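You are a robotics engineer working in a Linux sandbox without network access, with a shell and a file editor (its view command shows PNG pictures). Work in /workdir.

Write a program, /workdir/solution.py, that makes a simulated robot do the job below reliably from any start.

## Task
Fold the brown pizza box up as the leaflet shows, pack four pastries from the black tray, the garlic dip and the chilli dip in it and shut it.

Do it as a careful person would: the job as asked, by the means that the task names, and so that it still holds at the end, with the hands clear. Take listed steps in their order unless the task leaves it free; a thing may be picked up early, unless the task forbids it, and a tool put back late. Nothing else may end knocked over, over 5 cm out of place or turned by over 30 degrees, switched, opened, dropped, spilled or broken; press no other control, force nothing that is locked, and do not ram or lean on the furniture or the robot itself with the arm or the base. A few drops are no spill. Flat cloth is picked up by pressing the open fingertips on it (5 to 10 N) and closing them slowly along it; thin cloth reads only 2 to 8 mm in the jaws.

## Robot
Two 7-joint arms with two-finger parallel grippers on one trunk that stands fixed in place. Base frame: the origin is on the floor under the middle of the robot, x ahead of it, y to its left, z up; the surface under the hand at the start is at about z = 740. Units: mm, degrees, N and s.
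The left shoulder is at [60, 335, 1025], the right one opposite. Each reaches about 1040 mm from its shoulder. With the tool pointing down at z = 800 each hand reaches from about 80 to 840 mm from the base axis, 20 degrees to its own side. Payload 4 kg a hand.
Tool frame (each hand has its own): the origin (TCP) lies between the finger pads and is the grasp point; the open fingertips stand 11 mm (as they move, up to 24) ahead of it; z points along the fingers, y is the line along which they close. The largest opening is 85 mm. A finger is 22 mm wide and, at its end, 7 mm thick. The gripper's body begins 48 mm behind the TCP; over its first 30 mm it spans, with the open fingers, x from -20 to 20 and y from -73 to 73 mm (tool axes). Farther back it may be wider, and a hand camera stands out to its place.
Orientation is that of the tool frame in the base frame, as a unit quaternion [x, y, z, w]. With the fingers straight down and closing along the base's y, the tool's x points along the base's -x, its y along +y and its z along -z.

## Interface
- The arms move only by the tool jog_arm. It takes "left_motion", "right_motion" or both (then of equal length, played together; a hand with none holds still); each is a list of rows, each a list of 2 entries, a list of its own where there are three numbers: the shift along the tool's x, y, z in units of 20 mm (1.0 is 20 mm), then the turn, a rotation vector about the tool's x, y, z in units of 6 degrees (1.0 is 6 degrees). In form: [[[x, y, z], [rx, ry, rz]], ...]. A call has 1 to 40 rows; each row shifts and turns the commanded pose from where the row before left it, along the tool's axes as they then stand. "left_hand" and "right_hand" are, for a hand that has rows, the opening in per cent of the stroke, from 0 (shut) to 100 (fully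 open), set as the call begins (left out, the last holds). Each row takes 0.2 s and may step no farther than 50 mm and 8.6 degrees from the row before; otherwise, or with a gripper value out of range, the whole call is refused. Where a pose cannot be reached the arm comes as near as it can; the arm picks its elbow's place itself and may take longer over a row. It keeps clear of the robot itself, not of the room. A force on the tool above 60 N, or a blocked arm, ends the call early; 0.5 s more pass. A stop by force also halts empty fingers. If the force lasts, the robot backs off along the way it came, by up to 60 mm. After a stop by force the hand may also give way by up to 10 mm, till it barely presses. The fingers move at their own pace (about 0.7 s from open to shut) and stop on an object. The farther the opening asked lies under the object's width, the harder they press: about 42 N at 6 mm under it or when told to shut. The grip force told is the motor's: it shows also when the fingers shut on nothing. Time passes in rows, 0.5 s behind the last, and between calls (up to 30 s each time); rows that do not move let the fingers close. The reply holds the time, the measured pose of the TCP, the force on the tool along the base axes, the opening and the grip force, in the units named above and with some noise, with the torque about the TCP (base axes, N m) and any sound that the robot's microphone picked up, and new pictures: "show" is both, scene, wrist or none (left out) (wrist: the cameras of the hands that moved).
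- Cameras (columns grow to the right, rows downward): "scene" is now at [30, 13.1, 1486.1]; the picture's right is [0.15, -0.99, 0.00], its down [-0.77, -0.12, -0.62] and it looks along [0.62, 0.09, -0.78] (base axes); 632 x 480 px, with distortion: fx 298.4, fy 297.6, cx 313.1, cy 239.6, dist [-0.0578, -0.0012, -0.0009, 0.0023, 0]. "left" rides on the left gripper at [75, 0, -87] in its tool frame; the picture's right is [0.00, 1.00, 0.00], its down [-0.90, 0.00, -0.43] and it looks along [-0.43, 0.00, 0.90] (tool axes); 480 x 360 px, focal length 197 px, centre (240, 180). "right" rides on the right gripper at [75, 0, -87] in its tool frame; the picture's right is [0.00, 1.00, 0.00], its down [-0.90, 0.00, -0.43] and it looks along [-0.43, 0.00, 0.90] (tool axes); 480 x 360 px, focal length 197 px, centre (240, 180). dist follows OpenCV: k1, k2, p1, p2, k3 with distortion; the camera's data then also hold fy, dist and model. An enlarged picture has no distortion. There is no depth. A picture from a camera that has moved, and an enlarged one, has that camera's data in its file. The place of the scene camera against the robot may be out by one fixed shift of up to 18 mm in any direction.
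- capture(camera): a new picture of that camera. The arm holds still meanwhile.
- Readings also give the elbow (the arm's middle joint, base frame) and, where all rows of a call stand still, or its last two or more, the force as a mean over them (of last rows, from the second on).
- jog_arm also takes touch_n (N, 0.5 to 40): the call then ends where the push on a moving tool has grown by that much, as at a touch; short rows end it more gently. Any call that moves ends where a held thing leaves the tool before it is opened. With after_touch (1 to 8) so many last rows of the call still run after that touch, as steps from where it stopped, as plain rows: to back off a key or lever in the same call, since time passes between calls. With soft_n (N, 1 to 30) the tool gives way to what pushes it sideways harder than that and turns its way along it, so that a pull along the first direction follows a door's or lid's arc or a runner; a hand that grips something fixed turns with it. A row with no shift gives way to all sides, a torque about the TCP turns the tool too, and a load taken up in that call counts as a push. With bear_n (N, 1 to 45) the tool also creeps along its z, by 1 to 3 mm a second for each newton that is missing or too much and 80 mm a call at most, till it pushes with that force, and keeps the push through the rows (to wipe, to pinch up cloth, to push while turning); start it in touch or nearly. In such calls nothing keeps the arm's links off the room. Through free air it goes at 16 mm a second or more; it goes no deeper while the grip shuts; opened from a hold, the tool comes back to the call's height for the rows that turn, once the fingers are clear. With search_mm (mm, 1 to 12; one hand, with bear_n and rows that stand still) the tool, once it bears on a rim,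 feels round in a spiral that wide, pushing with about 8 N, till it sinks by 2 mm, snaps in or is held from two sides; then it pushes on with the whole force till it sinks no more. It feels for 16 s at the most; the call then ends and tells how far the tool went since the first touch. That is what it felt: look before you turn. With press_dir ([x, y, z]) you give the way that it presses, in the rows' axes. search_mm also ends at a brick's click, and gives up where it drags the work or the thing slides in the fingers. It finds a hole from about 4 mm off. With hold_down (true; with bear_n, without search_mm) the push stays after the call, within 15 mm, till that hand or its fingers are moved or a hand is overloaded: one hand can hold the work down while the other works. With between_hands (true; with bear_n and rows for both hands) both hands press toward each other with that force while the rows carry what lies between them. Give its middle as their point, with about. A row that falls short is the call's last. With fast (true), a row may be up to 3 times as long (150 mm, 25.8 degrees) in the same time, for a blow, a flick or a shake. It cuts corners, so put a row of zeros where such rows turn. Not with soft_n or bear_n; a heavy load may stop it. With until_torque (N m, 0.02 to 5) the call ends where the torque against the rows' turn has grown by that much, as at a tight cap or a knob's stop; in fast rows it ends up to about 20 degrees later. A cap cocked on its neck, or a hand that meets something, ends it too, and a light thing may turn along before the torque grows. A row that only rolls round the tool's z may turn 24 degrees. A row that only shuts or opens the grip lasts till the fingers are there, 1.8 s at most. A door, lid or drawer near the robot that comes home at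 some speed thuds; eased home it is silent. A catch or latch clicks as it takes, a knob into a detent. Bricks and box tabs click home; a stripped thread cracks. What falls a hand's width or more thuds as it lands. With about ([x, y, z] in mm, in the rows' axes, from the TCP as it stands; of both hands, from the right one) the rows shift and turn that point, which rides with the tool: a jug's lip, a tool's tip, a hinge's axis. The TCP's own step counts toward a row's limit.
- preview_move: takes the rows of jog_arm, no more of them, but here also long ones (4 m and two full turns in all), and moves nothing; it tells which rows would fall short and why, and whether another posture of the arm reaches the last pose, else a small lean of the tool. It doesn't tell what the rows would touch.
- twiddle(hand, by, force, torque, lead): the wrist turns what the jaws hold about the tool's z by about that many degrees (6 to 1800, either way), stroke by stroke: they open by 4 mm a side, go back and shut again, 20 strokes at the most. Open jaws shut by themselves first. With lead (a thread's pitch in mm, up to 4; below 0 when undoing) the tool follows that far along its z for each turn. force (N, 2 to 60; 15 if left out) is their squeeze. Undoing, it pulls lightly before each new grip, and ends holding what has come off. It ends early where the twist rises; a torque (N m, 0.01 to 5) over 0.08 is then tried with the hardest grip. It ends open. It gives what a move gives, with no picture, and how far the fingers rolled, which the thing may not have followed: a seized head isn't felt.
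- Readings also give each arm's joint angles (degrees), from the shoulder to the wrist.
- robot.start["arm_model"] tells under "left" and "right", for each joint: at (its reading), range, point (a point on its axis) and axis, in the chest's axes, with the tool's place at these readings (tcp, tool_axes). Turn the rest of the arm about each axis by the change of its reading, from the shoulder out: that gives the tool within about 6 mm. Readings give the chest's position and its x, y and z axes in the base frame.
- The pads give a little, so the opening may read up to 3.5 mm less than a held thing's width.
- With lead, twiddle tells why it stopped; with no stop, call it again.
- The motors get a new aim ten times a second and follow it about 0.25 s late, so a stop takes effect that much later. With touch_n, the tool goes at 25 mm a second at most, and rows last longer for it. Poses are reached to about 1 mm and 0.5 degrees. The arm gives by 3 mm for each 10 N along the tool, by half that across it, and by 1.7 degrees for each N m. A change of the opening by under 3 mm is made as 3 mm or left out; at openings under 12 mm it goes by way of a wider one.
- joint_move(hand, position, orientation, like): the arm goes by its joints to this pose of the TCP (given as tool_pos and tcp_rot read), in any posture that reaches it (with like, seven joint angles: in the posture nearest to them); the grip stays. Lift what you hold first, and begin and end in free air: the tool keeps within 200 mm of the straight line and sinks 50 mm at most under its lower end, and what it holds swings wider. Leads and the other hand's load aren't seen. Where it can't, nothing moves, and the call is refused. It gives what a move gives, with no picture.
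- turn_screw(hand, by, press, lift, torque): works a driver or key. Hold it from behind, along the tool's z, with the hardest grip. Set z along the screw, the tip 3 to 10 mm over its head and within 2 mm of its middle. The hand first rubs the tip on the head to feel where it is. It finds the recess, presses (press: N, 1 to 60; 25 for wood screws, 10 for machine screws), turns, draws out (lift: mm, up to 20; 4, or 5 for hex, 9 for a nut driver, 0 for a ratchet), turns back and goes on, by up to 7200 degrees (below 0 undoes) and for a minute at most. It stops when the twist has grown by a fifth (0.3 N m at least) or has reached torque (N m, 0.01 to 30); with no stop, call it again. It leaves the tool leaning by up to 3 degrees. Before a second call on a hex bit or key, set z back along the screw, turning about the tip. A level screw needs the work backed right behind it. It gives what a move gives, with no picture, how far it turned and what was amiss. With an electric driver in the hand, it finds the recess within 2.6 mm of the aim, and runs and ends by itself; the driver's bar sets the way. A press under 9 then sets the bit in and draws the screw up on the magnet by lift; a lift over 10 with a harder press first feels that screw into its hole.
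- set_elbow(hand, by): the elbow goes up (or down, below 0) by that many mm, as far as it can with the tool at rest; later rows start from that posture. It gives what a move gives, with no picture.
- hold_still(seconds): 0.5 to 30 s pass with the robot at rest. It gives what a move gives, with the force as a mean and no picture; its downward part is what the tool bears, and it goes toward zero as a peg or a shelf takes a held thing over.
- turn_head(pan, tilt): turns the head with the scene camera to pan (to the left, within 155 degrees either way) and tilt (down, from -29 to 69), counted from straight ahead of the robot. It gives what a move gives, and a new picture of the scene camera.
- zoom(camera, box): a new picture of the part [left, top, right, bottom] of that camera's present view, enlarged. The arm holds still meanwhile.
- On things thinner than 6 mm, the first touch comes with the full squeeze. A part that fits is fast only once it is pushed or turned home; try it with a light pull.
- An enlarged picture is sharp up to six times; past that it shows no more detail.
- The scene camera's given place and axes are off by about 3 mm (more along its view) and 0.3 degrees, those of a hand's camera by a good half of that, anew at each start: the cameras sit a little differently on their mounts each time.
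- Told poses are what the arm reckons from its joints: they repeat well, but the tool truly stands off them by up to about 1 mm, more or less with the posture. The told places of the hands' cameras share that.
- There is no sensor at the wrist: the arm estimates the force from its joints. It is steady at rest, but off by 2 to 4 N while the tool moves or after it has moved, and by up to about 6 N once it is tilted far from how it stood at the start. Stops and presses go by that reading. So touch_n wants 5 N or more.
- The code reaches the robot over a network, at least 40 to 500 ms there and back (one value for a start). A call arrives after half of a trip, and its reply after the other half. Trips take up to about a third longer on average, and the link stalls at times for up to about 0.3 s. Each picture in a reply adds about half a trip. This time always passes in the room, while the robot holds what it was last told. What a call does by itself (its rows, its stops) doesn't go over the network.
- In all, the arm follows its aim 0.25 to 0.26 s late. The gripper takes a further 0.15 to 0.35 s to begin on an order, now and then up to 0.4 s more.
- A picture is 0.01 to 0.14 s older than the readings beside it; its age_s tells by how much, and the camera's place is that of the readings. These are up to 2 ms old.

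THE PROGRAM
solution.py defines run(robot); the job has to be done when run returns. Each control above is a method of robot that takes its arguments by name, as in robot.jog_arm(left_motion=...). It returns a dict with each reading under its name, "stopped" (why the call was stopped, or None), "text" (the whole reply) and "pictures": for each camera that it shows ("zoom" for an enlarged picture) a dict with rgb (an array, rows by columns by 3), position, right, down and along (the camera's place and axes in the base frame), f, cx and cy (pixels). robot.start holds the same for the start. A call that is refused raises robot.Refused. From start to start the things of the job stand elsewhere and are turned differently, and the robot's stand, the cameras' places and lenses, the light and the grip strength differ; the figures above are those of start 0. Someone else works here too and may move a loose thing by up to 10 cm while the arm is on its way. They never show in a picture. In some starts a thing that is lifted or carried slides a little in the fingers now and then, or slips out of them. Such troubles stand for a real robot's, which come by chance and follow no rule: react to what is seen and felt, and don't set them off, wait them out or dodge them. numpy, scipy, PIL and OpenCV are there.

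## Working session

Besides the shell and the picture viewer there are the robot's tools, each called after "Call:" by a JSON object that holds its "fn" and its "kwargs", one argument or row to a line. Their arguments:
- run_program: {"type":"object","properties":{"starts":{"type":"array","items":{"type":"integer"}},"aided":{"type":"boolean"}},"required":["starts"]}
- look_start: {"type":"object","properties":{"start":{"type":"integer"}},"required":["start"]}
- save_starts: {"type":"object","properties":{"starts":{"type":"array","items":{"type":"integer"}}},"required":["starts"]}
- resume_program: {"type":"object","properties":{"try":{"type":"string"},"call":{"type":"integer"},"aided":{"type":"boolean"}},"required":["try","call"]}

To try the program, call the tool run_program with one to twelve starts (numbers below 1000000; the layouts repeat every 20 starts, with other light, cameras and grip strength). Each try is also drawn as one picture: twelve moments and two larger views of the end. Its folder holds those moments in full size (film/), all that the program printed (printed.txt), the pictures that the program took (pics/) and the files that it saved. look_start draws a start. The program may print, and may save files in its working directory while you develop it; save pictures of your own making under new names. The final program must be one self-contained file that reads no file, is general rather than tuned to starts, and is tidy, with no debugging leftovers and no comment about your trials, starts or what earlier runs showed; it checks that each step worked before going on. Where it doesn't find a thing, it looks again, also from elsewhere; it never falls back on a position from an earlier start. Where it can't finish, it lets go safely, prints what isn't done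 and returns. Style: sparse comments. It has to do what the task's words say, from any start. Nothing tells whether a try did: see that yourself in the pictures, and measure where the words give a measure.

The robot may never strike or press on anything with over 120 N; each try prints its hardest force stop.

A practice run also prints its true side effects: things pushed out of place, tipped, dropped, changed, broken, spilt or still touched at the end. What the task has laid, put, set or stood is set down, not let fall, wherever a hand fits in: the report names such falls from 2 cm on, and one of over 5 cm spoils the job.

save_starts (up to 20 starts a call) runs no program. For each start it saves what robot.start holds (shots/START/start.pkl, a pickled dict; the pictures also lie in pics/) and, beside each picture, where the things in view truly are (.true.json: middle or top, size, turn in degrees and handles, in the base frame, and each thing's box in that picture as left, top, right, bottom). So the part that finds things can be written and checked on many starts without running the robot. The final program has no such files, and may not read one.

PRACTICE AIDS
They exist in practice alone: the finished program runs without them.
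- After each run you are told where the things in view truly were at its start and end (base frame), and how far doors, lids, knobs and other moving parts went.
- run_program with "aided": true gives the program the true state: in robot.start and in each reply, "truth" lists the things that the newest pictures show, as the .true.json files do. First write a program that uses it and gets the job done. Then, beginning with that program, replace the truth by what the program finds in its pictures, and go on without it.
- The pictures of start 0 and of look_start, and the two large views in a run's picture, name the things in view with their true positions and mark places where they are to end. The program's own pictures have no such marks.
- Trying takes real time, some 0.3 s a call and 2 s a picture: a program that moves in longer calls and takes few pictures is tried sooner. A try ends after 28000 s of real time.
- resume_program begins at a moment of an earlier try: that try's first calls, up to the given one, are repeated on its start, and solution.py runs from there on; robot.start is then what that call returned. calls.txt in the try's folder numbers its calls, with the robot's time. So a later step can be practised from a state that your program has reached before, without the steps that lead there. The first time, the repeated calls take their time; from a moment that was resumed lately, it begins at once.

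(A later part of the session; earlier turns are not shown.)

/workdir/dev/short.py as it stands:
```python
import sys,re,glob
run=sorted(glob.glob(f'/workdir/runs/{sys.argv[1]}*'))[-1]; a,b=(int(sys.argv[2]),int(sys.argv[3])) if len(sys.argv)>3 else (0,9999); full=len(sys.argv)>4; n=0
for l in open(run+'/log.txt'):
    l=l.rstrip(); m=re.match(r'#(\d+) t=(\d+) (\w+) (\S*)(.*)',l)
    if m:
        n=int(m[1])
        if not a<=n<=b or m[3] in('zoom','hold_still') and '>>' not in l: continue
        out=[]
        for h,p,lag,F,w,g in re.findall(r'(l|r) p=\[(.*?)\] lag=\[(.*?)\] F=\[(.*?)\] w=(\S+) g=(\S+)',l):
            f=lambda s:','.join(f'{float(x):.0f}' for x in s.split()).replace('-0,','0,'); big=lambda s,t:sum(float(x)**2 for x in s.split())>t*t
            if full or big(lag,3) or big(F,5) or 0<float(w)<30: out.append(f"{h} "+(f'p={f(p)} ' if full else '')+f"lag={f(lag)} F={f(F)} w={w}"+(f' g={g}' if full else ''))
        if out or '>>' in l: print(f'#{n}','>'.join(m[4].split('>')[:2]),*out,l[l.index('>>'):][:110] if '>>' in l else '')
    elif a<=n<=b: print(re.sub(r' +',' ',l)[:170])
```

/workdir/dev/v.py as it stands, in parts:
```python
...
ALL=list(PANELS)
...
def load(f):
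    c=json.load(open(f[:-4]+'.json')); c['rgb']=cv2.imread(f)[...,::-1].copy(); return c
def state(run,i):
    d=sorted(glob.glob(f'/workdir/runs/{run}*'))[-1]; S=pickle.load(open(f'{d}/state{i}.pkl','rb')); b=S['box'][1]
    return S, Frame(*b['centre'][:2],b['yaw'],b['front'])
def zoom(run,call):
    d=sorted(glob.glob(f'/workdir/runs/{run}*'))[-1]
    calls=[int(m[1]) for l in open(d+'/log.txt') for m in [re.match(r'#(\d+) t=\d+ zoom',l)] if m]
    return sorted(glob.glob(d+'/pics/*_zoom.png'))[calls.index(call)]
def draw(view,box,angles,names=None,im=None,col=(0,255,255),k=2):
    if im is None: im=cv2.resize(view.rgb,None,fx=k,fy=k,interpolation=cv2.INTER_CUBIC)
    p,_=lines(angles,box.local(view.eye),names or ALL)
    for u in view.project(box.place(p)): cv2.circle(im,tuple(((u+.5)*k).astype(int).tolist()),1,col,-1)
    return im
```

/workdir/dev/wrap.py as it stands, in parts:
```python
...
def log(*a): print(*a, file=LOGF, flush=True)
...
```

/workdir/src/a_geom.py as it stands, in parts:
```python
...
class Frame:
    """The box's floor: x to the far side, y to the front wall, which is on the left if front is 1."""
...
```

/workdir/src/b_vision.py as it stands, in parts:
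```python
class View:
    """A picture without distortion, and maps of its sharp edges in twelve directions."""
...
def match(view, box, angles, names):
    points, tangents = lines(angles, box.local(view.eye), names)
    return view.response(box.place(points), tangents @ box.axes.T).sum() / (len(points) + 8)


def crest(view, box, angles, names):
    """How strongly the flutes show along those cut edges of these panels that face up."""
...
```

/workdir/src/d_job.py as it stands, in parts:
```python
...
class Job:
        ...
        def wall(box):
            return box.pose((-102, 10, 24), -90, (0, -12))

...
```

Call:
{"fn": "run_program", "kwargs": {
  "starts": [9,18,16,4],
  "aided": true
}}

```text
start 9: the program ran to its end; ended at 456 s after 185 calls; force stops 0; side effects: none; picture: runs/036_start9/film.png
truly, at the start (base frame, mm): brown pizza box middle [380.0, 114.0, 741.0], turned -178.0 degrees; pastry middle [503.0, 427.0, 755.0], turned -88.0 degrees; brown pizza box inside top [380.0, 112.0, 743.0], turned -178.0 degrees; pastry middle [299.0, 433.0, 755.0], turned -97.0 degrees; pastry middle [367.0, 431.0, 755.0], turned -94.0 degrees; pastry middle [435.0, 429.0, 755.0], turned -91.0 degrees; garlic dip middle [491.0, -279.0, 756.0], turned -47.0 degrees; chilli dip middle [426.0, -341.0, 756.0], turned -47.0 degrees; brown pizza box back wall middle [384.0, 6.0, 741.0], turned to -0.0 degrees (shut 90.0, open 0.0); brown pizza box lid middle [388.0, -96.0, 741.0], turned to 0.0 degrees (shut 90.0, open 0.0); brown pizza box right back ear middle [257.0, 2.0, 741.0], turned to 0.0 degrees (shut 90.0, open 0.0); brown pizza box right lid wing middle [271.0, -103.0, 741.0], turned to 0.0 degrees (shut 90.0, open 0.0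); brown pizza box left back ear middle [511.0, 11.0, 741.0], turned to 0.0 degrees (shut 90.0, open 0.0); brown pizza box left lid wing middle [504.0, -95.0, 741.0], turned to 0.0 degrees (shut 90.0, open 0.0); brown pizza box lid flap middle [391.0, -193.0, 741.0], turned to 0.0 degrees (shut 90.0, open 0.0); black tray middle [401.0, 430.0, 745.0], turned -92.0 degrees
truly, at the end (base frame, mm): brown pizza box middle [410.0, 122.0, 788.0], turned 179.0 degrees; pastry middle [503.0, 427.0, 755.0], turned -88.0 degrees; brown pizza box inside top [410.0, 119.0, 789.0], turned 179.0 degrees; pastry middle [299.0, 433.0, 755.0], turned -97.0 degrees; pastry middle [367.0, 431.0, 755.0], turned -94.0 degrees; pastry middle [435.0, 429.0, 755.0], turned -91.0 degrees; garlic dip middle [491.0, -279.0, 756.0], turned -47.0 degrees; chilli dip middle [426.0, -341.0, 756.0], turned -47.0 degrees; brown pizza box lid flap middle [407.0, -170.0, 742.0], turned to 0.7 degrees (shut 90.0, open 0.0); brown pizza box lid middle [408.0, -73.0, 742.0], turned to -0.0 degrees (shut 90.0, open 0.0); brown pizza box right lid wing middle [313.0, -75.0, 761.0], turned to 95.4 degrees (shut 90.0, open 0.0); brown pizza box left lid wing middle [524.0, -77.0, 742.0], turned to 0.1 degrees (shut 90.0, open 0.0); brown pizza box front wall middle [410.0, 174.0, 857.0], turned to 89.4 degrees (shut 90.0, open 0.0); brown pizza box wall top middle [410.0, 156.0, 875.0], turned to 88.1 degrees (shut 90.0, open 0.0); brown pizza box inner wall middle [410.0, 168.0, 853.0], turned to 91.1 degrees (shut 90.0, open 0.0); brown pizza box left front ear middle [482.0, 171.0, 854.0], turned to 89.6 degrees (shut 90.0, open 0.0)
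truly, parts that move: brown pizza box back wall turns from 90 (shut) to 0 (open) degrees: -0 at the start, -0.8 to 90.6 on the way, 35.2 at the end; brown pizza box lid turns from 90 (shut) to 0 (open) degrees: 0 at the start, -5 to 0.9 on the way, -0 at the end; brown pizza box right back ear turns from 90 (shut) to 0 (open) degrees: 0 at the start, -64.3 to 147.1 on the way, 85.6 at the end; brown pizza box right lid wing turns from 90 (shut) to 0 (open) degrees: 0 at the start, -0.1 to 160.4 on the way, 95.4 at the end; brown pizza box left back ear turns from 90 (shut) to 0 (open) degrees: 0 at the start, -61 to 150.5 on the way, 86.7 at the end; brown pizza box left lid wing turns from 90 (shut) to 0 (open) degrees: 0 at the start, 0 to 0.1 on the way, 0.1 at the end; brown pizza box lid flap turns from 90 (shut) to 0 (open) degrees: 0 at the start, -14.5 to 1.2 on the way, 0.7 at the end; brown pizza box right side turns from 90 (shut) to 0 (open) degrees: 0 at the start, -5.4 to 156.7 on the way, 89.9 at the end
TROUBLE #177 the near wing stands at 69 degrees ['lid_panel:1126', 'demand:743']
TROUBLE #183 the box was not found ['lid_panel:1116', 'locate:1371', 'locate:720']
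FAILED fold the near wing the box was not found

start 18: the program ran to its end; ended at 451 s after 178 calls; force stops 0; side effects: none; picture: runs/036_start18/film.png
truly, at the start (base frame, mm): brown pizza box middle [454.0, -78.0, 741.0], turned -5.0 degrees; pastry middle [417.0, 380.0, 755.0], turned 108.0 degrees; brown pizza box inside top [454.0, -76.0, 743.0], turned -5.0 degrees; pastry middle [615.0, 429.0, 755.0], turned 99.0 degrees; pastry middle [549.0, 413.0, 755.0], turned 102.0 degrees; pastry middle [483.0, 396.0, 755.0], turned 105.0 degrees; garlic dip middle [447.0, -390.0, 756.0], turned 115.0 degrees; chilli dip middle [529.0, -352.0, 756.0], turned 115.0 degrees; brown pizza box front wall middle [444.0, -185.0, 741.0], turned to -0.0 degrees (shut 90.0, open 0.0); brown pizza box wall top middle [441.0, -213.0, 741.0], turned to -0.0 degrees (shut 90.0, open 0.0); brown pizza box back wall middle [464.0, 29.0, 741.0], turned to -0.0 degrees (shut 90.0, open 0.0); brown pizza box left side middle [327.0, -66.0, 741.0], turned to 0.0 degrees (shut 90.0, open 0.0); brown pizza box right side middle [580.0, -89.0, 741.0], turned to 0.0 degrees (shut 90.0, open 0.0); brown pizza box inner wall middle [439.0, -242.0, 741.0], turned to -0.0 degrees (shut 90.0, open 0.0); brown pizza box lid flap middle [482.0, 228.0, 741.0], turned to 0.0 degrees (shut 90.0, open 0.0); brown pizza box left front ear middle [317.0, -173.0, 741.0], turned to -0.0 degrees (shut 90.0, open 0.0)
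truly, at the end (base frame, mm): brown pizza box middle [484.0, -47.0, 788.0], turned 0.0 degrees; pastry middle [417.0, 380.0, 755.0], turned 108.0 degrees; brown pizza box inside top [484.0, -45.0, 789.0], turned 0.0 degrees; pastry middle [615.0, 429.0, 755.0], turned 99.0 degrees; pastry middle [549.0, 413.0, 755.0], turned 102.0 degrees; pastry middle [483.0, 396.0, 755.0], turned 105.0 degrees; garlic dip middle [447.0, -390.0, 756.0], turned 115.0 degrees; chilli dip middle [529.0, -352.0, 756.0], turned 115.0 degrees; brown pizza box front wall middle [484.0, -99.0, 856.0], turned to 89.4 degrees (shut 90.0, open 0.0); brown pizza box wall top middle [484.0, -82.0, 875.0], turned to 88.7 degrees (shut 90.0, open 0.0); brown pizza box inner wall middle [484.0, -93.0, 853.0], turned to 90.5 degrees (shut 90.0, open 0.0); brown pizza box right front ear middle [556.0, -96.0, 854.0], turned to 89.6 degrees (shut 90.0, open 0.0); black tray middle [516.0, 405.0, 745.0], turned 104.0 degrees; white tray middle [488.0, -371.0, 745.0], turned 115.0 degrees; brown pizza box lid flap middle [483.0, 245.0, 742.0], turned to 1.2 degrees (shut 90.0, open 0.0); brown pizza box left lid wing middle [388.0, 151.0, 761.0], turned to 96.3 degrees (shut 90.0, open 0.0)
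truly, parts that move: brown pizza box front wall turns from 90 (shut) to 0 (open) degrees: -0 at the start, -1.9 to 90.5 on the way, 89.4 at the end; brown pizza box wall top turns from 90 (shut) to 0 (open) degrees: -0 at the start, -0.1 to 97.6 on the way, 88.7 at the end; brown pizza box back wall turns from 90 (shut) to 0 (open) degrees: -0 at the start, -0.1 to 90.8 on the way, 35.1 at the end; brown pizza box left side turns from 90 (shut) to 0 (open) degrees: 0 at the start, -6.6 to 155.8 on the way, 90.1 at the end; brown pizza box right side turns from 90 (shut) to 0 (open) degrees: 0 at the start, 0 to 156.9 on the way, 90 at the end; brown pizza box inner wall turns from 90 (shut) to 0 (open) degrees: -0 at the start, -0 to 100.8 on the way, 90.5 at the end; brown pizza box lid flap turns from 90 (shut) to 0 (open) degrees: 0 at the start, 0 to 1.2 on the way, 1.2 at the end; brown pizza box left front ear turns from 90 (shut) to 0 (open) degrees: -0 at the start, -62.1 to 126.7 on the way, 89.6 at the end
TROUBLE #175 the near wing stands at 64 degrees ['lid_panel:1126', 'demand:743']
TROUBLE #178 the box was not found ['lid_panel:1110', 'measure_lid:734', 'locate:1371']
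FAILED fold the near wing the box was not found

start 16: the program ran to its end; ended at 533 s after 197 calls; force stops 0; side effects: none; picture: runs/036_start16/film.png
truly, at the start (base frame, mm): brown pizza box middle [566.0, 49.0, 741.0], turned 146.0 degrees; pastry middle [598.0, 335.0, 755.0], turned -103.0 degrees; brown pizza box inside top [565.0, 47.0, 743.0], turned 146.0 degrees; pastry middle [664.0, 319.0, 755.0], turned -100.0 degrees; pastry middle [532.0, 351.0, 755.0], turned -106.0 degrees; pastry middle [466.0, 367.0, 755.0], turned -109.0 degrees; garlic dip middle [638.0, -383.0, 756.0], turned 58.0 degrees; chilli dip middle [714.0, -431.0, 756.0], turned 58.0 degrees; brown pizza box left lid wing middle [542.0, -192.0, 741.0], turned to 0.0 degrees (shut 90.0, open 0.0); brown pizza box lid middle [448.0, -124.0, 741.0], turned to -0.0 degrees (shut 90.0, open 0.0); brown pizza box left back ear middle [611.0, -111.0, 741.0], turned to 0.0 degrees (shut 90.0, open 0.0); brown pizza box back wall middle [505.0, -40.0, 741.0], turned to -0.0 degrees (shut 90.0, open 0.0); brown pizza box right front ear middle [522.0, 209.0, 741.0], turned to -0.0 degrees (shut 90.0, open 0.0); brown pizza box lid flap middle [393.0, -204.0, 741.0], turned to 0.0 degrees (shut 90.0, open 0.0); black tray middle [565.0, 343.0, 745.0], turned -104.0 degrees; brown pizza box left side middle [671.0, -23.0, 741.0], turned to 0.0 degrees (shut 90.0, open 0.0)
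truly, at the end (base frame, mm): brown pizza box middle [557.0, 28.0, 789.0], turned -180.0 degrees; pastry middle [598.0, 335.0, 755.0], turned -103.0 degrees; brown pizza box inside top [557.0, 26.0, 789.0], turned -180.0 degrees; pastry middle [664.0, 319.0, 755.0], turned -100.0 degrees; pastry middle [532.0, 351.0, 755.0], turned -106.0 degrees; pastry middle [466.0, 367.0, 755.0], turned -109.0 degrees; garlic dip middle [630.0, -394.0, 756.0], turned 62.0 degrees; chilli dip middle [654.0, -519.0, 752.0], turned -160.0 degrees; brown pizza box wall top middle [557.0, 62.0, 876.0], turned to 86.8 degrees (shut 90.0, open 0.0); brown pizza box front wall middle [557.0, 80.0, 857.0], turned to 89.4 degrees (shut 90.0, open 0.0); brown pizza box inner wall middle [557.0, 74.0, 854.0], turned to 92.4 degrees (shut 90.0, open 0.0); brown pizza box left front ear middle [629.0, 77.0, 855.0], turned to 89.6 degrees (shut 90.0, open 0.0); brown pizza box right front ear middle [485.0, 77.0, 855.0], turned to 89.6 degrees (shut 90.0, open 0.0); brown pizza box left side middle [659.0, 14.0, 810.0], turned to 89.8 degrees (shut 90.0, open 0.0); white tray middle [675.0, -406.0, 745.0], turned 58.0 degrees; brown pizza box right side middle [456.0, 13.0, 810.0], turned to 90.4 degrees (shut 90.0, open 0.0)
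truly, parts that move: brown pizza box left lid wing turns from 90 (shut) to 0 (open) degrees: 0 at the start, 0 to 0.1 on the way, 0.1 at the end; brown pizza box lid turns from 90 (shut) to 0 (open) degrees: -0 at the start, -1.9 to 1.4 on the way, -0 at the end; brown pizza box left back ear turns from 90 (shut) to 0 (open) degrees: 0 at the start, -38.5 to 147.3 on the way, 85.5 at the end; brown pizza box back wall turns from 90 (shut) to 0 (open) degrees: -0 at the start, -0 to 90.9 on the way, 35.6 at the end; brown pizza box right front ear turns from 90 (shut) to 0 (open) degrees: -0 at the start, -63.4 to 125.6 on the way, 89.6 at the end; brown pizza box lid flap turns from 90 (shut) to 0 (open) degrees: 0 at the start, 0 to 1.2 on the way, 1.2 at the end; brown pizza box left side turns from 90 (shut) to 0 (open) degrees: 0 at the start, 0 to 149.2 on the way, 89.8 at the end; brown pizza box right lid wing turns from 90 (shut) to 0 (open) degrees: 0 at the start, 0 to 164.2 on the way, 97.8 at the end
TROUBLE #183 the near wing stands at 60 degrees ['lid_panel:1126', 'demand:743']
TROUBLE #197 the near wing stands at 60 degrees ['lid_panel:1126', 'demand:743']
FAILED fold the near wing the near wing stands at 60 degrees

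start 4: the program ran to its end; ended at 485 s after 186 calls; force stops 0; side effects: none; picture: runs/036_start4/film.png
truly, at the start (base frame, mm): brown pizza box middle [380.0, 108.0, 741.0], turned 177.0 degrees; pastry middle [428.0, 487.0, 755.0], turned 165.0 degrees; brown pizza box inside top [380.0, 106.0, 743.0], turned 177.0 degrees; pastry middle [443.0, 554.0, 755.0], turned 162.0 degrees; pastry middle [413.0, 421.0, 755.0], turned 168.0 degrees; pastry middle [398.0, 355.0, 755.0], turned 171.0 degrees; garlic dip middle [468.0, -324.0, 756.0], turned -17.0 degrees; chilli dip middle [442.0, -410.0, 756.0], turned -17.0 degrees; black tray middle [421.0, 454.0, 745.0], turned 167.0 degrees; brown pizza box back wall middle [375.0, 0.0, 741.0], turned to -0.0 degrees (shut 90.0, open 0.0); brown pizza box lid middle [370.0, -102.0, 741.0], turned to 0.0 degrees (shut 90.0, open 0.0); brown pizza box left back ear middle [502.0, -5.0, 741.0], turned to 0.0 degrees (shut 90.0, open 0.0); brown pizza box right back ear middle [248.0, 7.0, 741.0], turned to 0.0 degrees (shut 90.0, open 0.0); brown pizza box left lid wing middle [486.0, -110.0, 741.0], turned to 0.0 degrees (shut 90.0, open 0.0); brown pizza box right lid wing middle [253.0, -99.0, 741.0], turned to 0.0 degrees (shut 90.0, open 0.0); brown pizza box left side middle [507.0, 102.0, 741.0], turned to 0.0 degrees (shut 90.0, open 0.0)
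truly, at the end (base frame, mm): brown pizza box middle [469.0, 127.0, 789.0], turned -180.0 degrees; pastry middle [428.0, 487.0, 755.0], turned 165.0 degrees; brown pizza box inside top [469.0, 125.0, 789.0], turned -180.0 degrees; pastry middle [443.0, 554.0, 755.0], turned 162.0 degrees; pastry middle [413.0, 421.0, 755.0], turned 168.0 degrees; pastry middle [398.0, 355.0, 755.0], turned 171.0 degrees; garlic dip middle [468.0, -324.0, 756.0], turned -17.0 degrees; chilli dip middle [442.0, -410.0, 756.0], turned -17.0 degrees; brown pizza box lid flap middle [471.0, -165.0, 742.0], turned to 1.1 degrees (shut 90.0, open 0.0); brown pizza box lid middle [470.0, -67.0, 742.0], turned to -0.1 degrees (shut 90.0, open 0.0); brown pizza box right lid wing middle [376.0, -71.0, 761.0], turned to 97.2 degrees (shut 90.0, open 0.0); brown pizza box left lid wing middle [587.0, -70.0, 742.0], turned to 0.1 degrees (shut 90.0, open 0.0); brown pizza box front wall middle [469.0, 179.0, 857.0], turned to 89.5 degrees (shut 90.0, open 0.0); brown pizza box inner wall middle [469.0, 172.0, 854.0], turned to 93.4 degrees (shut 90.0, open 0.0); brown pizza box wall top middle [469.0, 161.0, 876.0], turned to 85.8 degrees (shut 90.0, open 0.0); brown pizza box left front ear middle [541.0, 176.0, 855.0], turned to 89.6 degrees (shut 90.0, open 0.0)
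truly, parts that move: brown pizza box back wall turns from 90 (shut) to 0 (open) degrees: -0 at the start, -0 to 90.8 on the way, 35.5 at the end; brown pizza box lid turns from 90 (shut) to 0 (open) degrees: 0 at the start, -1 to 1.5 on the way, -0.1 at the end; brown pizza box left back ear turns from 90 (shut) to 0 (open) degrees: 0 at the start, -68 to 148.4 on the way, 86.3 at the end; brown pizza box right back ear turns from 90 (shut) to 0 (open) degrees: 0 at the start, -63.9 to 145.9 on the way, 85.8 at the end; brown pizza box left lid wing turns from 90 (shut) to 0 (open) degrees: 0 at the start, 0 to 0.1 on the way, 0.1 at the end; brown pizza box right lid wing turns from 90 (shut) to 0 (open) degrees: 0 at the start, -0.3 to 163.3 on the way, 97.2 at the end; brown pizza box left side turns from 90 (shut) to 0 (open) degrees: 0 at the start, 0 to 157.6 on the way, 90.4 at the end; brown pizza box inner wall turns from 90 (shut) to 0 (open) degrees: -0 at the start, -0 to 109.6 on the way, 93.4 at the end
TROUBLE #178 the near wing stands at 66 degrees ['lid_panel:1126', 'demand:743']
TROUBLE #184 the box was not found ['lid_panel:1116', 'locate:1371', 'locate:720']
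FAILED fold the near wing the box was not found
```

View /workdir/runs/036_start16/film.png

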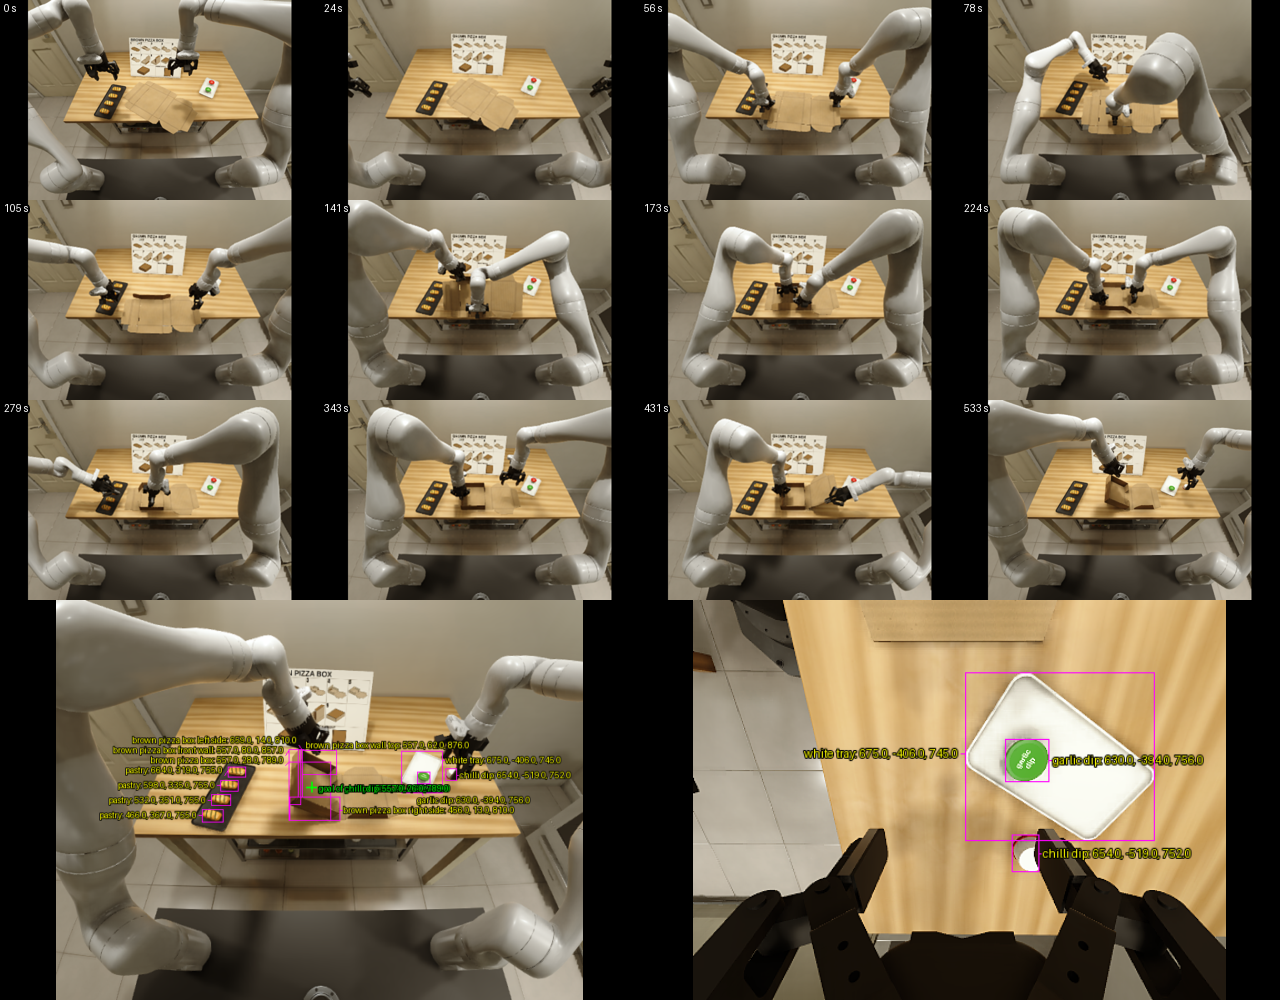

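```bash
cd /workdir
python3 dev/short.py 036_start16 0 400 | cut -c1-150
```

```text
=== 0 find the blank from call 0
 EST clicks 0 edge 401.0
=== 1 fold the far side from call 12
 LOC [567.1 48.3],-34.5 moved=0 score=1.06 err=[ 1.1 -0.7],-0.5 tilt=0
#16 far_side:838>slide_to_edge:828 l lag=2,0,7 F=0,2,10 w=0.0 r lag=0,2,4 F=-1,0,11 w=0.0 
#17 far_side:838>slide_to_edge:829 l lag=3,-2,5 F=4,0,9 w=0.0 r lag=-2,1,5 F=-5,0,14 w=0.0 
 LOC [461.8 57. ],-6.2 moved=37 score=1.09 err=[0.8 0. ],-0.2 tilt=0
 LOC [461.8 57. ],-6.2 moved=0 score=1.06 err=[0.8 0. ],-0.2 tilt=0
#24 far_side:838>slide_to_edge:828 l lag=0,0,5 F=-2,3,9 w=0.0 r lag=0,1,4 F=-2,0,13 w=0.0 
#25 far_side:838>slide_to_edge:829 l lag=4,-1,5 F=3,2,9 w=0.0 r lag=-2,0,5 F=-4,-2,14 w=0.0 
 LOC [445.8 58.3],-1.9 moved=11 score=1.13 err=[0.8 0.3],0.1 tilt=0
#31 far_side:855 r lag=-1,2,5 F=-2,-2,10 w=86.1 
#34 far_side:861 l lag=1,-1,-1 F=1,3,-6 w=0.0 r lag=6,6,17 F=0,2,30 w=86.7 
 LOC [445.5 58.8],-1.8 moved=1 score=0.95 err=[ 1.5 -0.2],0.2 tilt=0 Ls=45
#36 far_side:865>push_over:776 l lag=10,-2,13 F=13,0,14 w=0.0 
 LOC [444.2 58.8],-1.6 moved=2 score=0.87 err=[1.2 0.8],-0.7 tilt=0 Lfe=-16
 EST Ls=89 Lfe=-16 Lbe=-18 clicks 0 edge 401.0
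=== 2 fold the near side from call 41
 LOC [444.2 59. ],-1.6 moved=0 score=1.19 err=[1.2 1. ],-0.6 tilt=0 Ls=88 Lfe=-16 Lbe=-19
#46 near_side:904>lift_near_side:886 l lag=0,0,-1 F=-1,2,2 w=2.7 
#47 near_side:904>lift_near_side:887 l lag=0,0,-0 F=2,2,-0 w=2.7 
 LOC [554. 55.3],-0.2 moved=2 score=0.92 err=[1. 0.3],-0.2 tilt=0 Ls=90 Lfe=-16 Lbe=-19
#51 near_side:904>lift_near_side:891 r lag=0,2,14 F=-4,-5,29 w=86.4 
#52 near_side:904>lift_near_side:893 l lag=0,1,-1 F=3,4,-1 w=3.6 
#56 near_side:904>lift_near_side:897 l lag=0,0,-0 F=0,0,-1 w=2.7 
 LOC [555. 54.],0.4 moved=3 score=0.62 err=[2. 0.],0.4 tilt=0 Rs=24 Ls=88 Lfe=-16
#64 near_side:913>hold:758 l lag=5,0,19 F=-3,5,29 w=86.4 
#66 near_side:914>bend:788 r lag=-7,2,9 F=-15,0,21 w=0.0 
 LOC [555. 53.8],0.4 moved=0 score=0.63 err=[1. 0.8],-0.6 tilt=0
 EST Rs=91 Ls=89 Rfe=-34 Lfe=-16 Rbe=-34 Lbe=-18 clicks 0 edge 401.0
=== 3 fold the ears from call 71
 LOC [555. 54.],0.4 moved=0 score=0.97 err=[1. 1.],-0.6 tilt=0 Lfe=-16 Rbe=-34 Lbe=-19
#76 ears:944>hold:758 r lag=3,3,15 F=-3,0,26 w=85.5 
 LOC [555.8 53.3],0.3 moved=1 score=0.44 err=[ 1.8 -0.7],-0.7 tilt=1 Rfe=72 Lfe=70 Lbe=-19
#90 ears:944>hold:758 l lag=2,-1,13 F=-2,2,25 w=85.5 
 LOC [555.8 53. ],0.4 moved=0 score=0.49 err=[1.8 0. ],-0.6 tilt=0 Lfe=70
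 EST Rs=83 Ls=81 Rfe=70 Lfe=70 Rbe=86 Lbe=84 clicks 0 edge 401.0
=== 4 fold the front wall from call 101
 LOC [555.5 53.3],0.4 moved=0 score=0.63 err=[1.5 0.3],-0.6 tilt=0 Rs=84 Rfe=72 Rbe=86
#106 front_wall:970>pinch:768 r lag=-1,0,-1 F=0,1,1 w=2.7 
#107 front_wall:972 r lag=0,0,0 F=-1,1,1 w=2.7 
#110 front_wall:975 r lag=0,1,-0 F=-2,0,2 w=3.3 
#115 front_wall:978>hold:758 r lag=6,6,25 F=-4,0,37 w=85.5 
 LOC [559.5 51.3],0.1 moved=5 score=0.40 err=[2.5 0.3],0.1 tilt=0 Rs=87 Rbe=86 Lbe=84 fw=11 wt=5 iw=5
#121 front_wall:988 l lag=0,-2,4 F=2,2,6 w=41.7 
#123 front_wall:992 l lag=0,0,-0 F=0,3,2 w=18.3 
#124 front_wall:996 l lag=-1,0,-0 F=0,1,0 w=23.7 
#125 front_wall:992 l lag=0,1,-1 F=0,0,-0 w=9.3 
 EST Rs=90 Ls=90 Rfe=90 Lfe=90 Rbe=86 Lbe=84 fw=90 wt=88 iw=92 clicks 0 edge 401.0
=== 5 lock the tabs from call 127
 LOC [559.2 43. ],0.5 moved=9 score=0.80 err=[ 0.2 -1. ],-0.5 tilt=0 Rs=90 Rfe=90 Lfe=90 fw=90 wt=77 iw=102
#131 lock_front:1012 l lag=2,-2,13 F=-2,2,22 w=0.0 >> heard: click, click
#134 lock_front:1012 l lag=1,-1,16 F=-4,1,23 w=0.0 
 EST Rs=90 Ls=90 Rfe=90 Lfe=90 Rbe=86 Lbe=84 fw=90 wt=88 iw=92 clicks 2 edge 401.0
=== 6 raise the back wall from call 136
 LOC [558.2 44.8],0.4 moved=2 score=0.70 err=[0.2 0.8],-0.6 tilt=0 Rs=90 Ls=90 Rfe=90 Lfe=90 fw=90 wt=87 iw=92
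#141 back_wall:1037>take_front:1024 l lag=1,0,-0 F=2,3,-1 w=9.6 
#142 back_wall:1040 l lag=0,-1,0 F=1,2,-2 w=9.6 
#145 back_wall:1043 l lag=1,-2,3 F=0,0,4 w=9.6 
#147 back_wall:1047 l lag=3,10,1 F=0,15,6 w=9.6 r lag=3,-9,-1 F=1,-12,3 w=0.0 
#149 back_wall:1050 l lag=0,-1,-1 F=1,4,0 w=9.6 
 LOC [557.5 44.5],0.2 moved=1 score=0.60 err=[0.5 0.5],0.2 tilt=0 Rfe=90 Lfe=90 fw=90 wt=87 iw=92
 EST Rs=90 Ls=90 Rfe=90 Lfe=90 Rbe=86 Lbe=84 fw=90 wt=88 iw=92 bw=40 lid=0 clicks 2 edge 401.0
=== 7 fold the near wing from call 154
 LOC [557.8 44.5],0.1 moved=0 score=0.71 err=[0.8 0.5],0.1 tilt=0 Rs=90 Ls=90 Rfe=90 Lfe=90 fw=90 wt=87 iw=92
#159 lid_panel:1100>start_crease:1070 l lag=0,-1,-1 F=1,1,2 w=9.6 
 LOC [557.5 44. ],0.1 moved=1 score=0.56 err=[0.5 0. ],0.1 tilt=0 Rs=90 Ls=90 Rfe=90 Lfe=90 fw=90 wt=87 iw=93
#163 lid_panel:1100>start_crease:1074 r lag=0,0,-0 F=-1,0,1 w=2.7 
#164 lid_panel:1100>start_crease:1078 r lag=0,0,-1 F=-2,2,1 w=3.3 
#166 lid_panel:1100>start_crease:1080 r lag=1,0,-1 F=0,1,-1 w=2.7 
#167 lid_panel:1100>start_crease:1081 r lag=0,0,-1 F=0,1,-0 w=24.0 
#168 lid_panel:1100>start_crease:1082 r lag=0,0,-0 F=-1,2,2 w=24.0 
#171 lid_panel:1109>aside:670 r lag=0,0,-1 F=-1,0,2 w=24.0 
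 LOC [557.8 44.5],0.1 moved=1 score=0.53 err=[0.8 0.5],0.1 tilt=0 Rfe=90 Lfe=90 fw=90 wt=87 iw=92
#174 lid_panel:1113 r lag=7,3,22 F=0,1,40 w=86.1 
 LOC [557.5 46.8],0.1 moved=2 score=0.14 err=[ 0.5 18.8],0.1 tilt=36 Rbe=86 Lbe=86 fw=90 bw=36 Rw=44
 LOC [557.2 46.8],0.1 moved=0 score=0.14 err=[ 0.2 18.8],0.1 tilt=36 fw=89 wt=87 iw=92 bw=36 Rw=98
TROUBLE the near wing stands at 60 degrees ['lid_panel:1126', 'demand:743']
 EST Rs=90 Ls=90 Rfe=90 Lfe=90 Rbe=86 Lbe=84 fw=90 wt=88 iw=92 bw=40 lid=-3 Rw=60 clicks 2 edge 401.0
 LOC [ 562.2 -148.5],0.0 moved=195 score=0.21 err=[ 5.2 -176.5],0.0 tilt=36 Rfe=90 Lfe=90 fw=89 wt=87 iw=92
#188 lid_panel:1113 r lag=12,-4,23 F=2,-2,34 w=86.4 
 LOC [ 562. -136.5],-0.1 moved=12 score=0.16 err=[ 5. -164.5],-0.1 tilt=36 Rfe=90 Lfe=90 fw=89 wt=87 iw=92
#191 lid_panel:1119>bend:788 l lag=0,0,3 F=1,-1,1 w=0.0 
 LOC [ 562. -137.],-0.1 moved=1 score=0.16 err=[ 5. -165.],-0.1 tilt=36 Ls=90 Rfe=90 Lfe=90 fw=89 wt=87 iw=92
TROUBLE the near wing stands at 60 degrees ['lid_panel:1126', 'demand:743']
 EST Rs=90 Ls=90 Rfe=90 Lfe=90 Rbe=86 Lbe=84 fw=90 wt=88 iw=92 bw=0 lid=-3 Rw=60 clicks 2 edge 401.0
```

```bash
cd /workdir; grep -n zoom runs/036_start16/log.txt | tail -8 | cut -c1-90; cat > /tmp/t9.py <<'E'
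exec(open('/tmp/v.py').read())
S,b=state('036_start16',7); d='/workdir/runs/036_start16'
calls=[int(m[1]) for l in open(d+'/log.txt') for m in [re.match(r'#(\d+) t=\d+ zoom',l)] if m and 170<int(m[1])<184]; print(calls)
ims=[]
for c in calls[-2:]:
    v=View(load(zoom('036_start16',c)),S['fix'][1]); b=Frame(557.3,46.8,.1,1)
    A={**S['angles'][1],'floor':36,'back':36,'near wing':44 if c==calls[-2] else 98}
    print(c,[round(match(v,b,{**A,'floor':a,'back':a},ALL),2) for a in range(30,44)])
    print([round(match(v,b,{**A,'near wing':a},['near wing']),2) for a in range(30,112,4)])
    ims.append(draw(v,b,A,k=1))
cv2.imwrite('/tmp/a.png',np.hstack(ims)[...,::-1])
E
python3 /tmp/t9.py | sed 's/np.float[0-9]*//g'
```

```text
194:#160 t=414 zoom lid_panel:1100>start_crease:1071>measure_lid:734>locate:1371>locate:71
207:#172 t=442 zoom lid_panel:1110>measure_lid:734>locate:1371>locate:713>scene:658 
211:#175 t=453 zoom lid_panel:1116>locate:1371>locate:713>scene:658 
218:#181 t=477 zoom lid_panel:1121>locate:1371>locate:713>scene:658 
225:#185 t=488 zoom lid_panel:1110>measure_lid:734>locate:1371>locate:713>scene:658 
226:#186 t=488 zoom lid_panel:1110>measure_lid:734>locate:1371>locate:713>scene:658 
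230:#189 t=501 zoom lid_panel:1116>locate:1371>locate:713>scene:658 
237:#195 t=526 zoom lid_panel:1121>locate:1371>locate:713>scene:658 
[172, 175, 181]
175 [(-0.01), (-0.03), (-0.03), (0.04), (-0.09), (-0.09), (0.07), (0.39), (0.41), (0.24), (0.37), (0.14), (0.11), (0.17)]
[(-0.21), (-0.31), (-0.22), (0.12), (0.23), (-0.16), (-0.14), (0.02), (0.02), (0.02), (-0.1), (-0.09), (-0.04), (-0.03), (-0.03), (-0.04), (-0.04), (-0.05), (-0.01), (0.01), (-0.02)]
181 [(0.05), (0.02), (0.03), (0.09), (-0.04), (-0.03), (0.11), (0.44), (0.47), (0.29), (0.43), (0.2), (0.17), (0.21)]
[(-0.05), (-0.04), (-0.22), (-0.23), (-0.22), (-0.25), (-0.05), (0.03), (0.32), (0.15), (0.23), (0.36), (0.35), (0.38), (0.31), (0.32), (0.66), (0.63), (0.05), (0.11), (0.22)]
```

View /tmp/a.png

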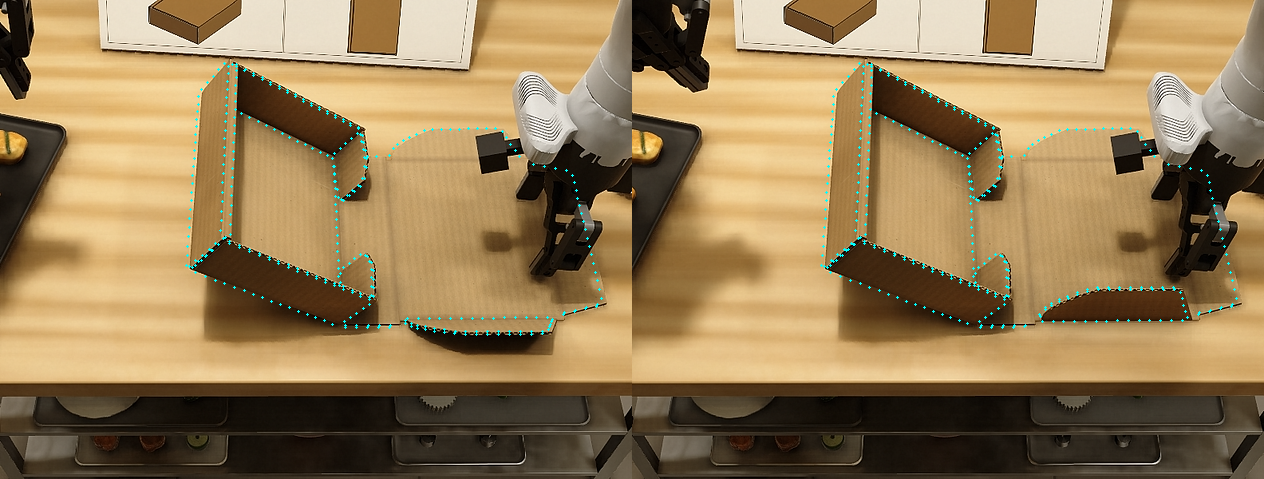

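```bash
cd /workdir; cat >> /tmp/t9.py <<'E'
for fl in (36,40.5):
  for bx in (557.2,556.5,558):
    b=Frame(bx,46.8,.1,1); A.update(floor=fl,back=fl)
    m=np.array([match(v,b,{**A,'near wing':a},['near wing']) for a in range(0,112)]); c=np.array([crest(v,b,{**A,'near wing':a},['near wing'])**2 for a in range(56,112)])
    print(fl,bx,np.argsort(-m)[:6],np.sort(-m)[:6],56+np.argsort(-c)[:3],np.sort(-c)[:3])
E
python3 /tmp/t9.py | tail -6
```

```text
36 557.2 [60 95 96 97 98 94] [-0.94 -0.84 -0.8  -0.69 -0.65 -0.64] [95 96 94] [-0.34 -0.32 -0.32]
36 556.5 [60 61 96 97 98 99] [-1.01 -0.84 -0.79 -0.75 -0.65 -0.62] [96 97 95] [-0.35 -0.34 -0.33]
36 558 [94 95 93 96 97 58] [-0.55 -0.5  -0.39 -0.37 -0.35 -0.29] [94 93 95] [-0.32 -0.31 -0.3 ]
40.5 557.2 [60 95 96 97 98 94] [-0.94 -0.84 -0.8  -0.69 -0.65 -0.64] [95 96 94] [-0.34 -0.32 -0.32]
40.5 556.5 [60 61 96 97 98 99] [-1.01 -0.84 -0.79 -0.75 -0.65 -0.62] [96 97 95] [-0.35 -0.34 -0.33]
40.5 558 [94 95 93 96 97 58] [-0.55 -0.5  -0.39 -0.37 -0.35 -0.29] [94 93 95] [-0.32 -0.31 -0.3 ]
```

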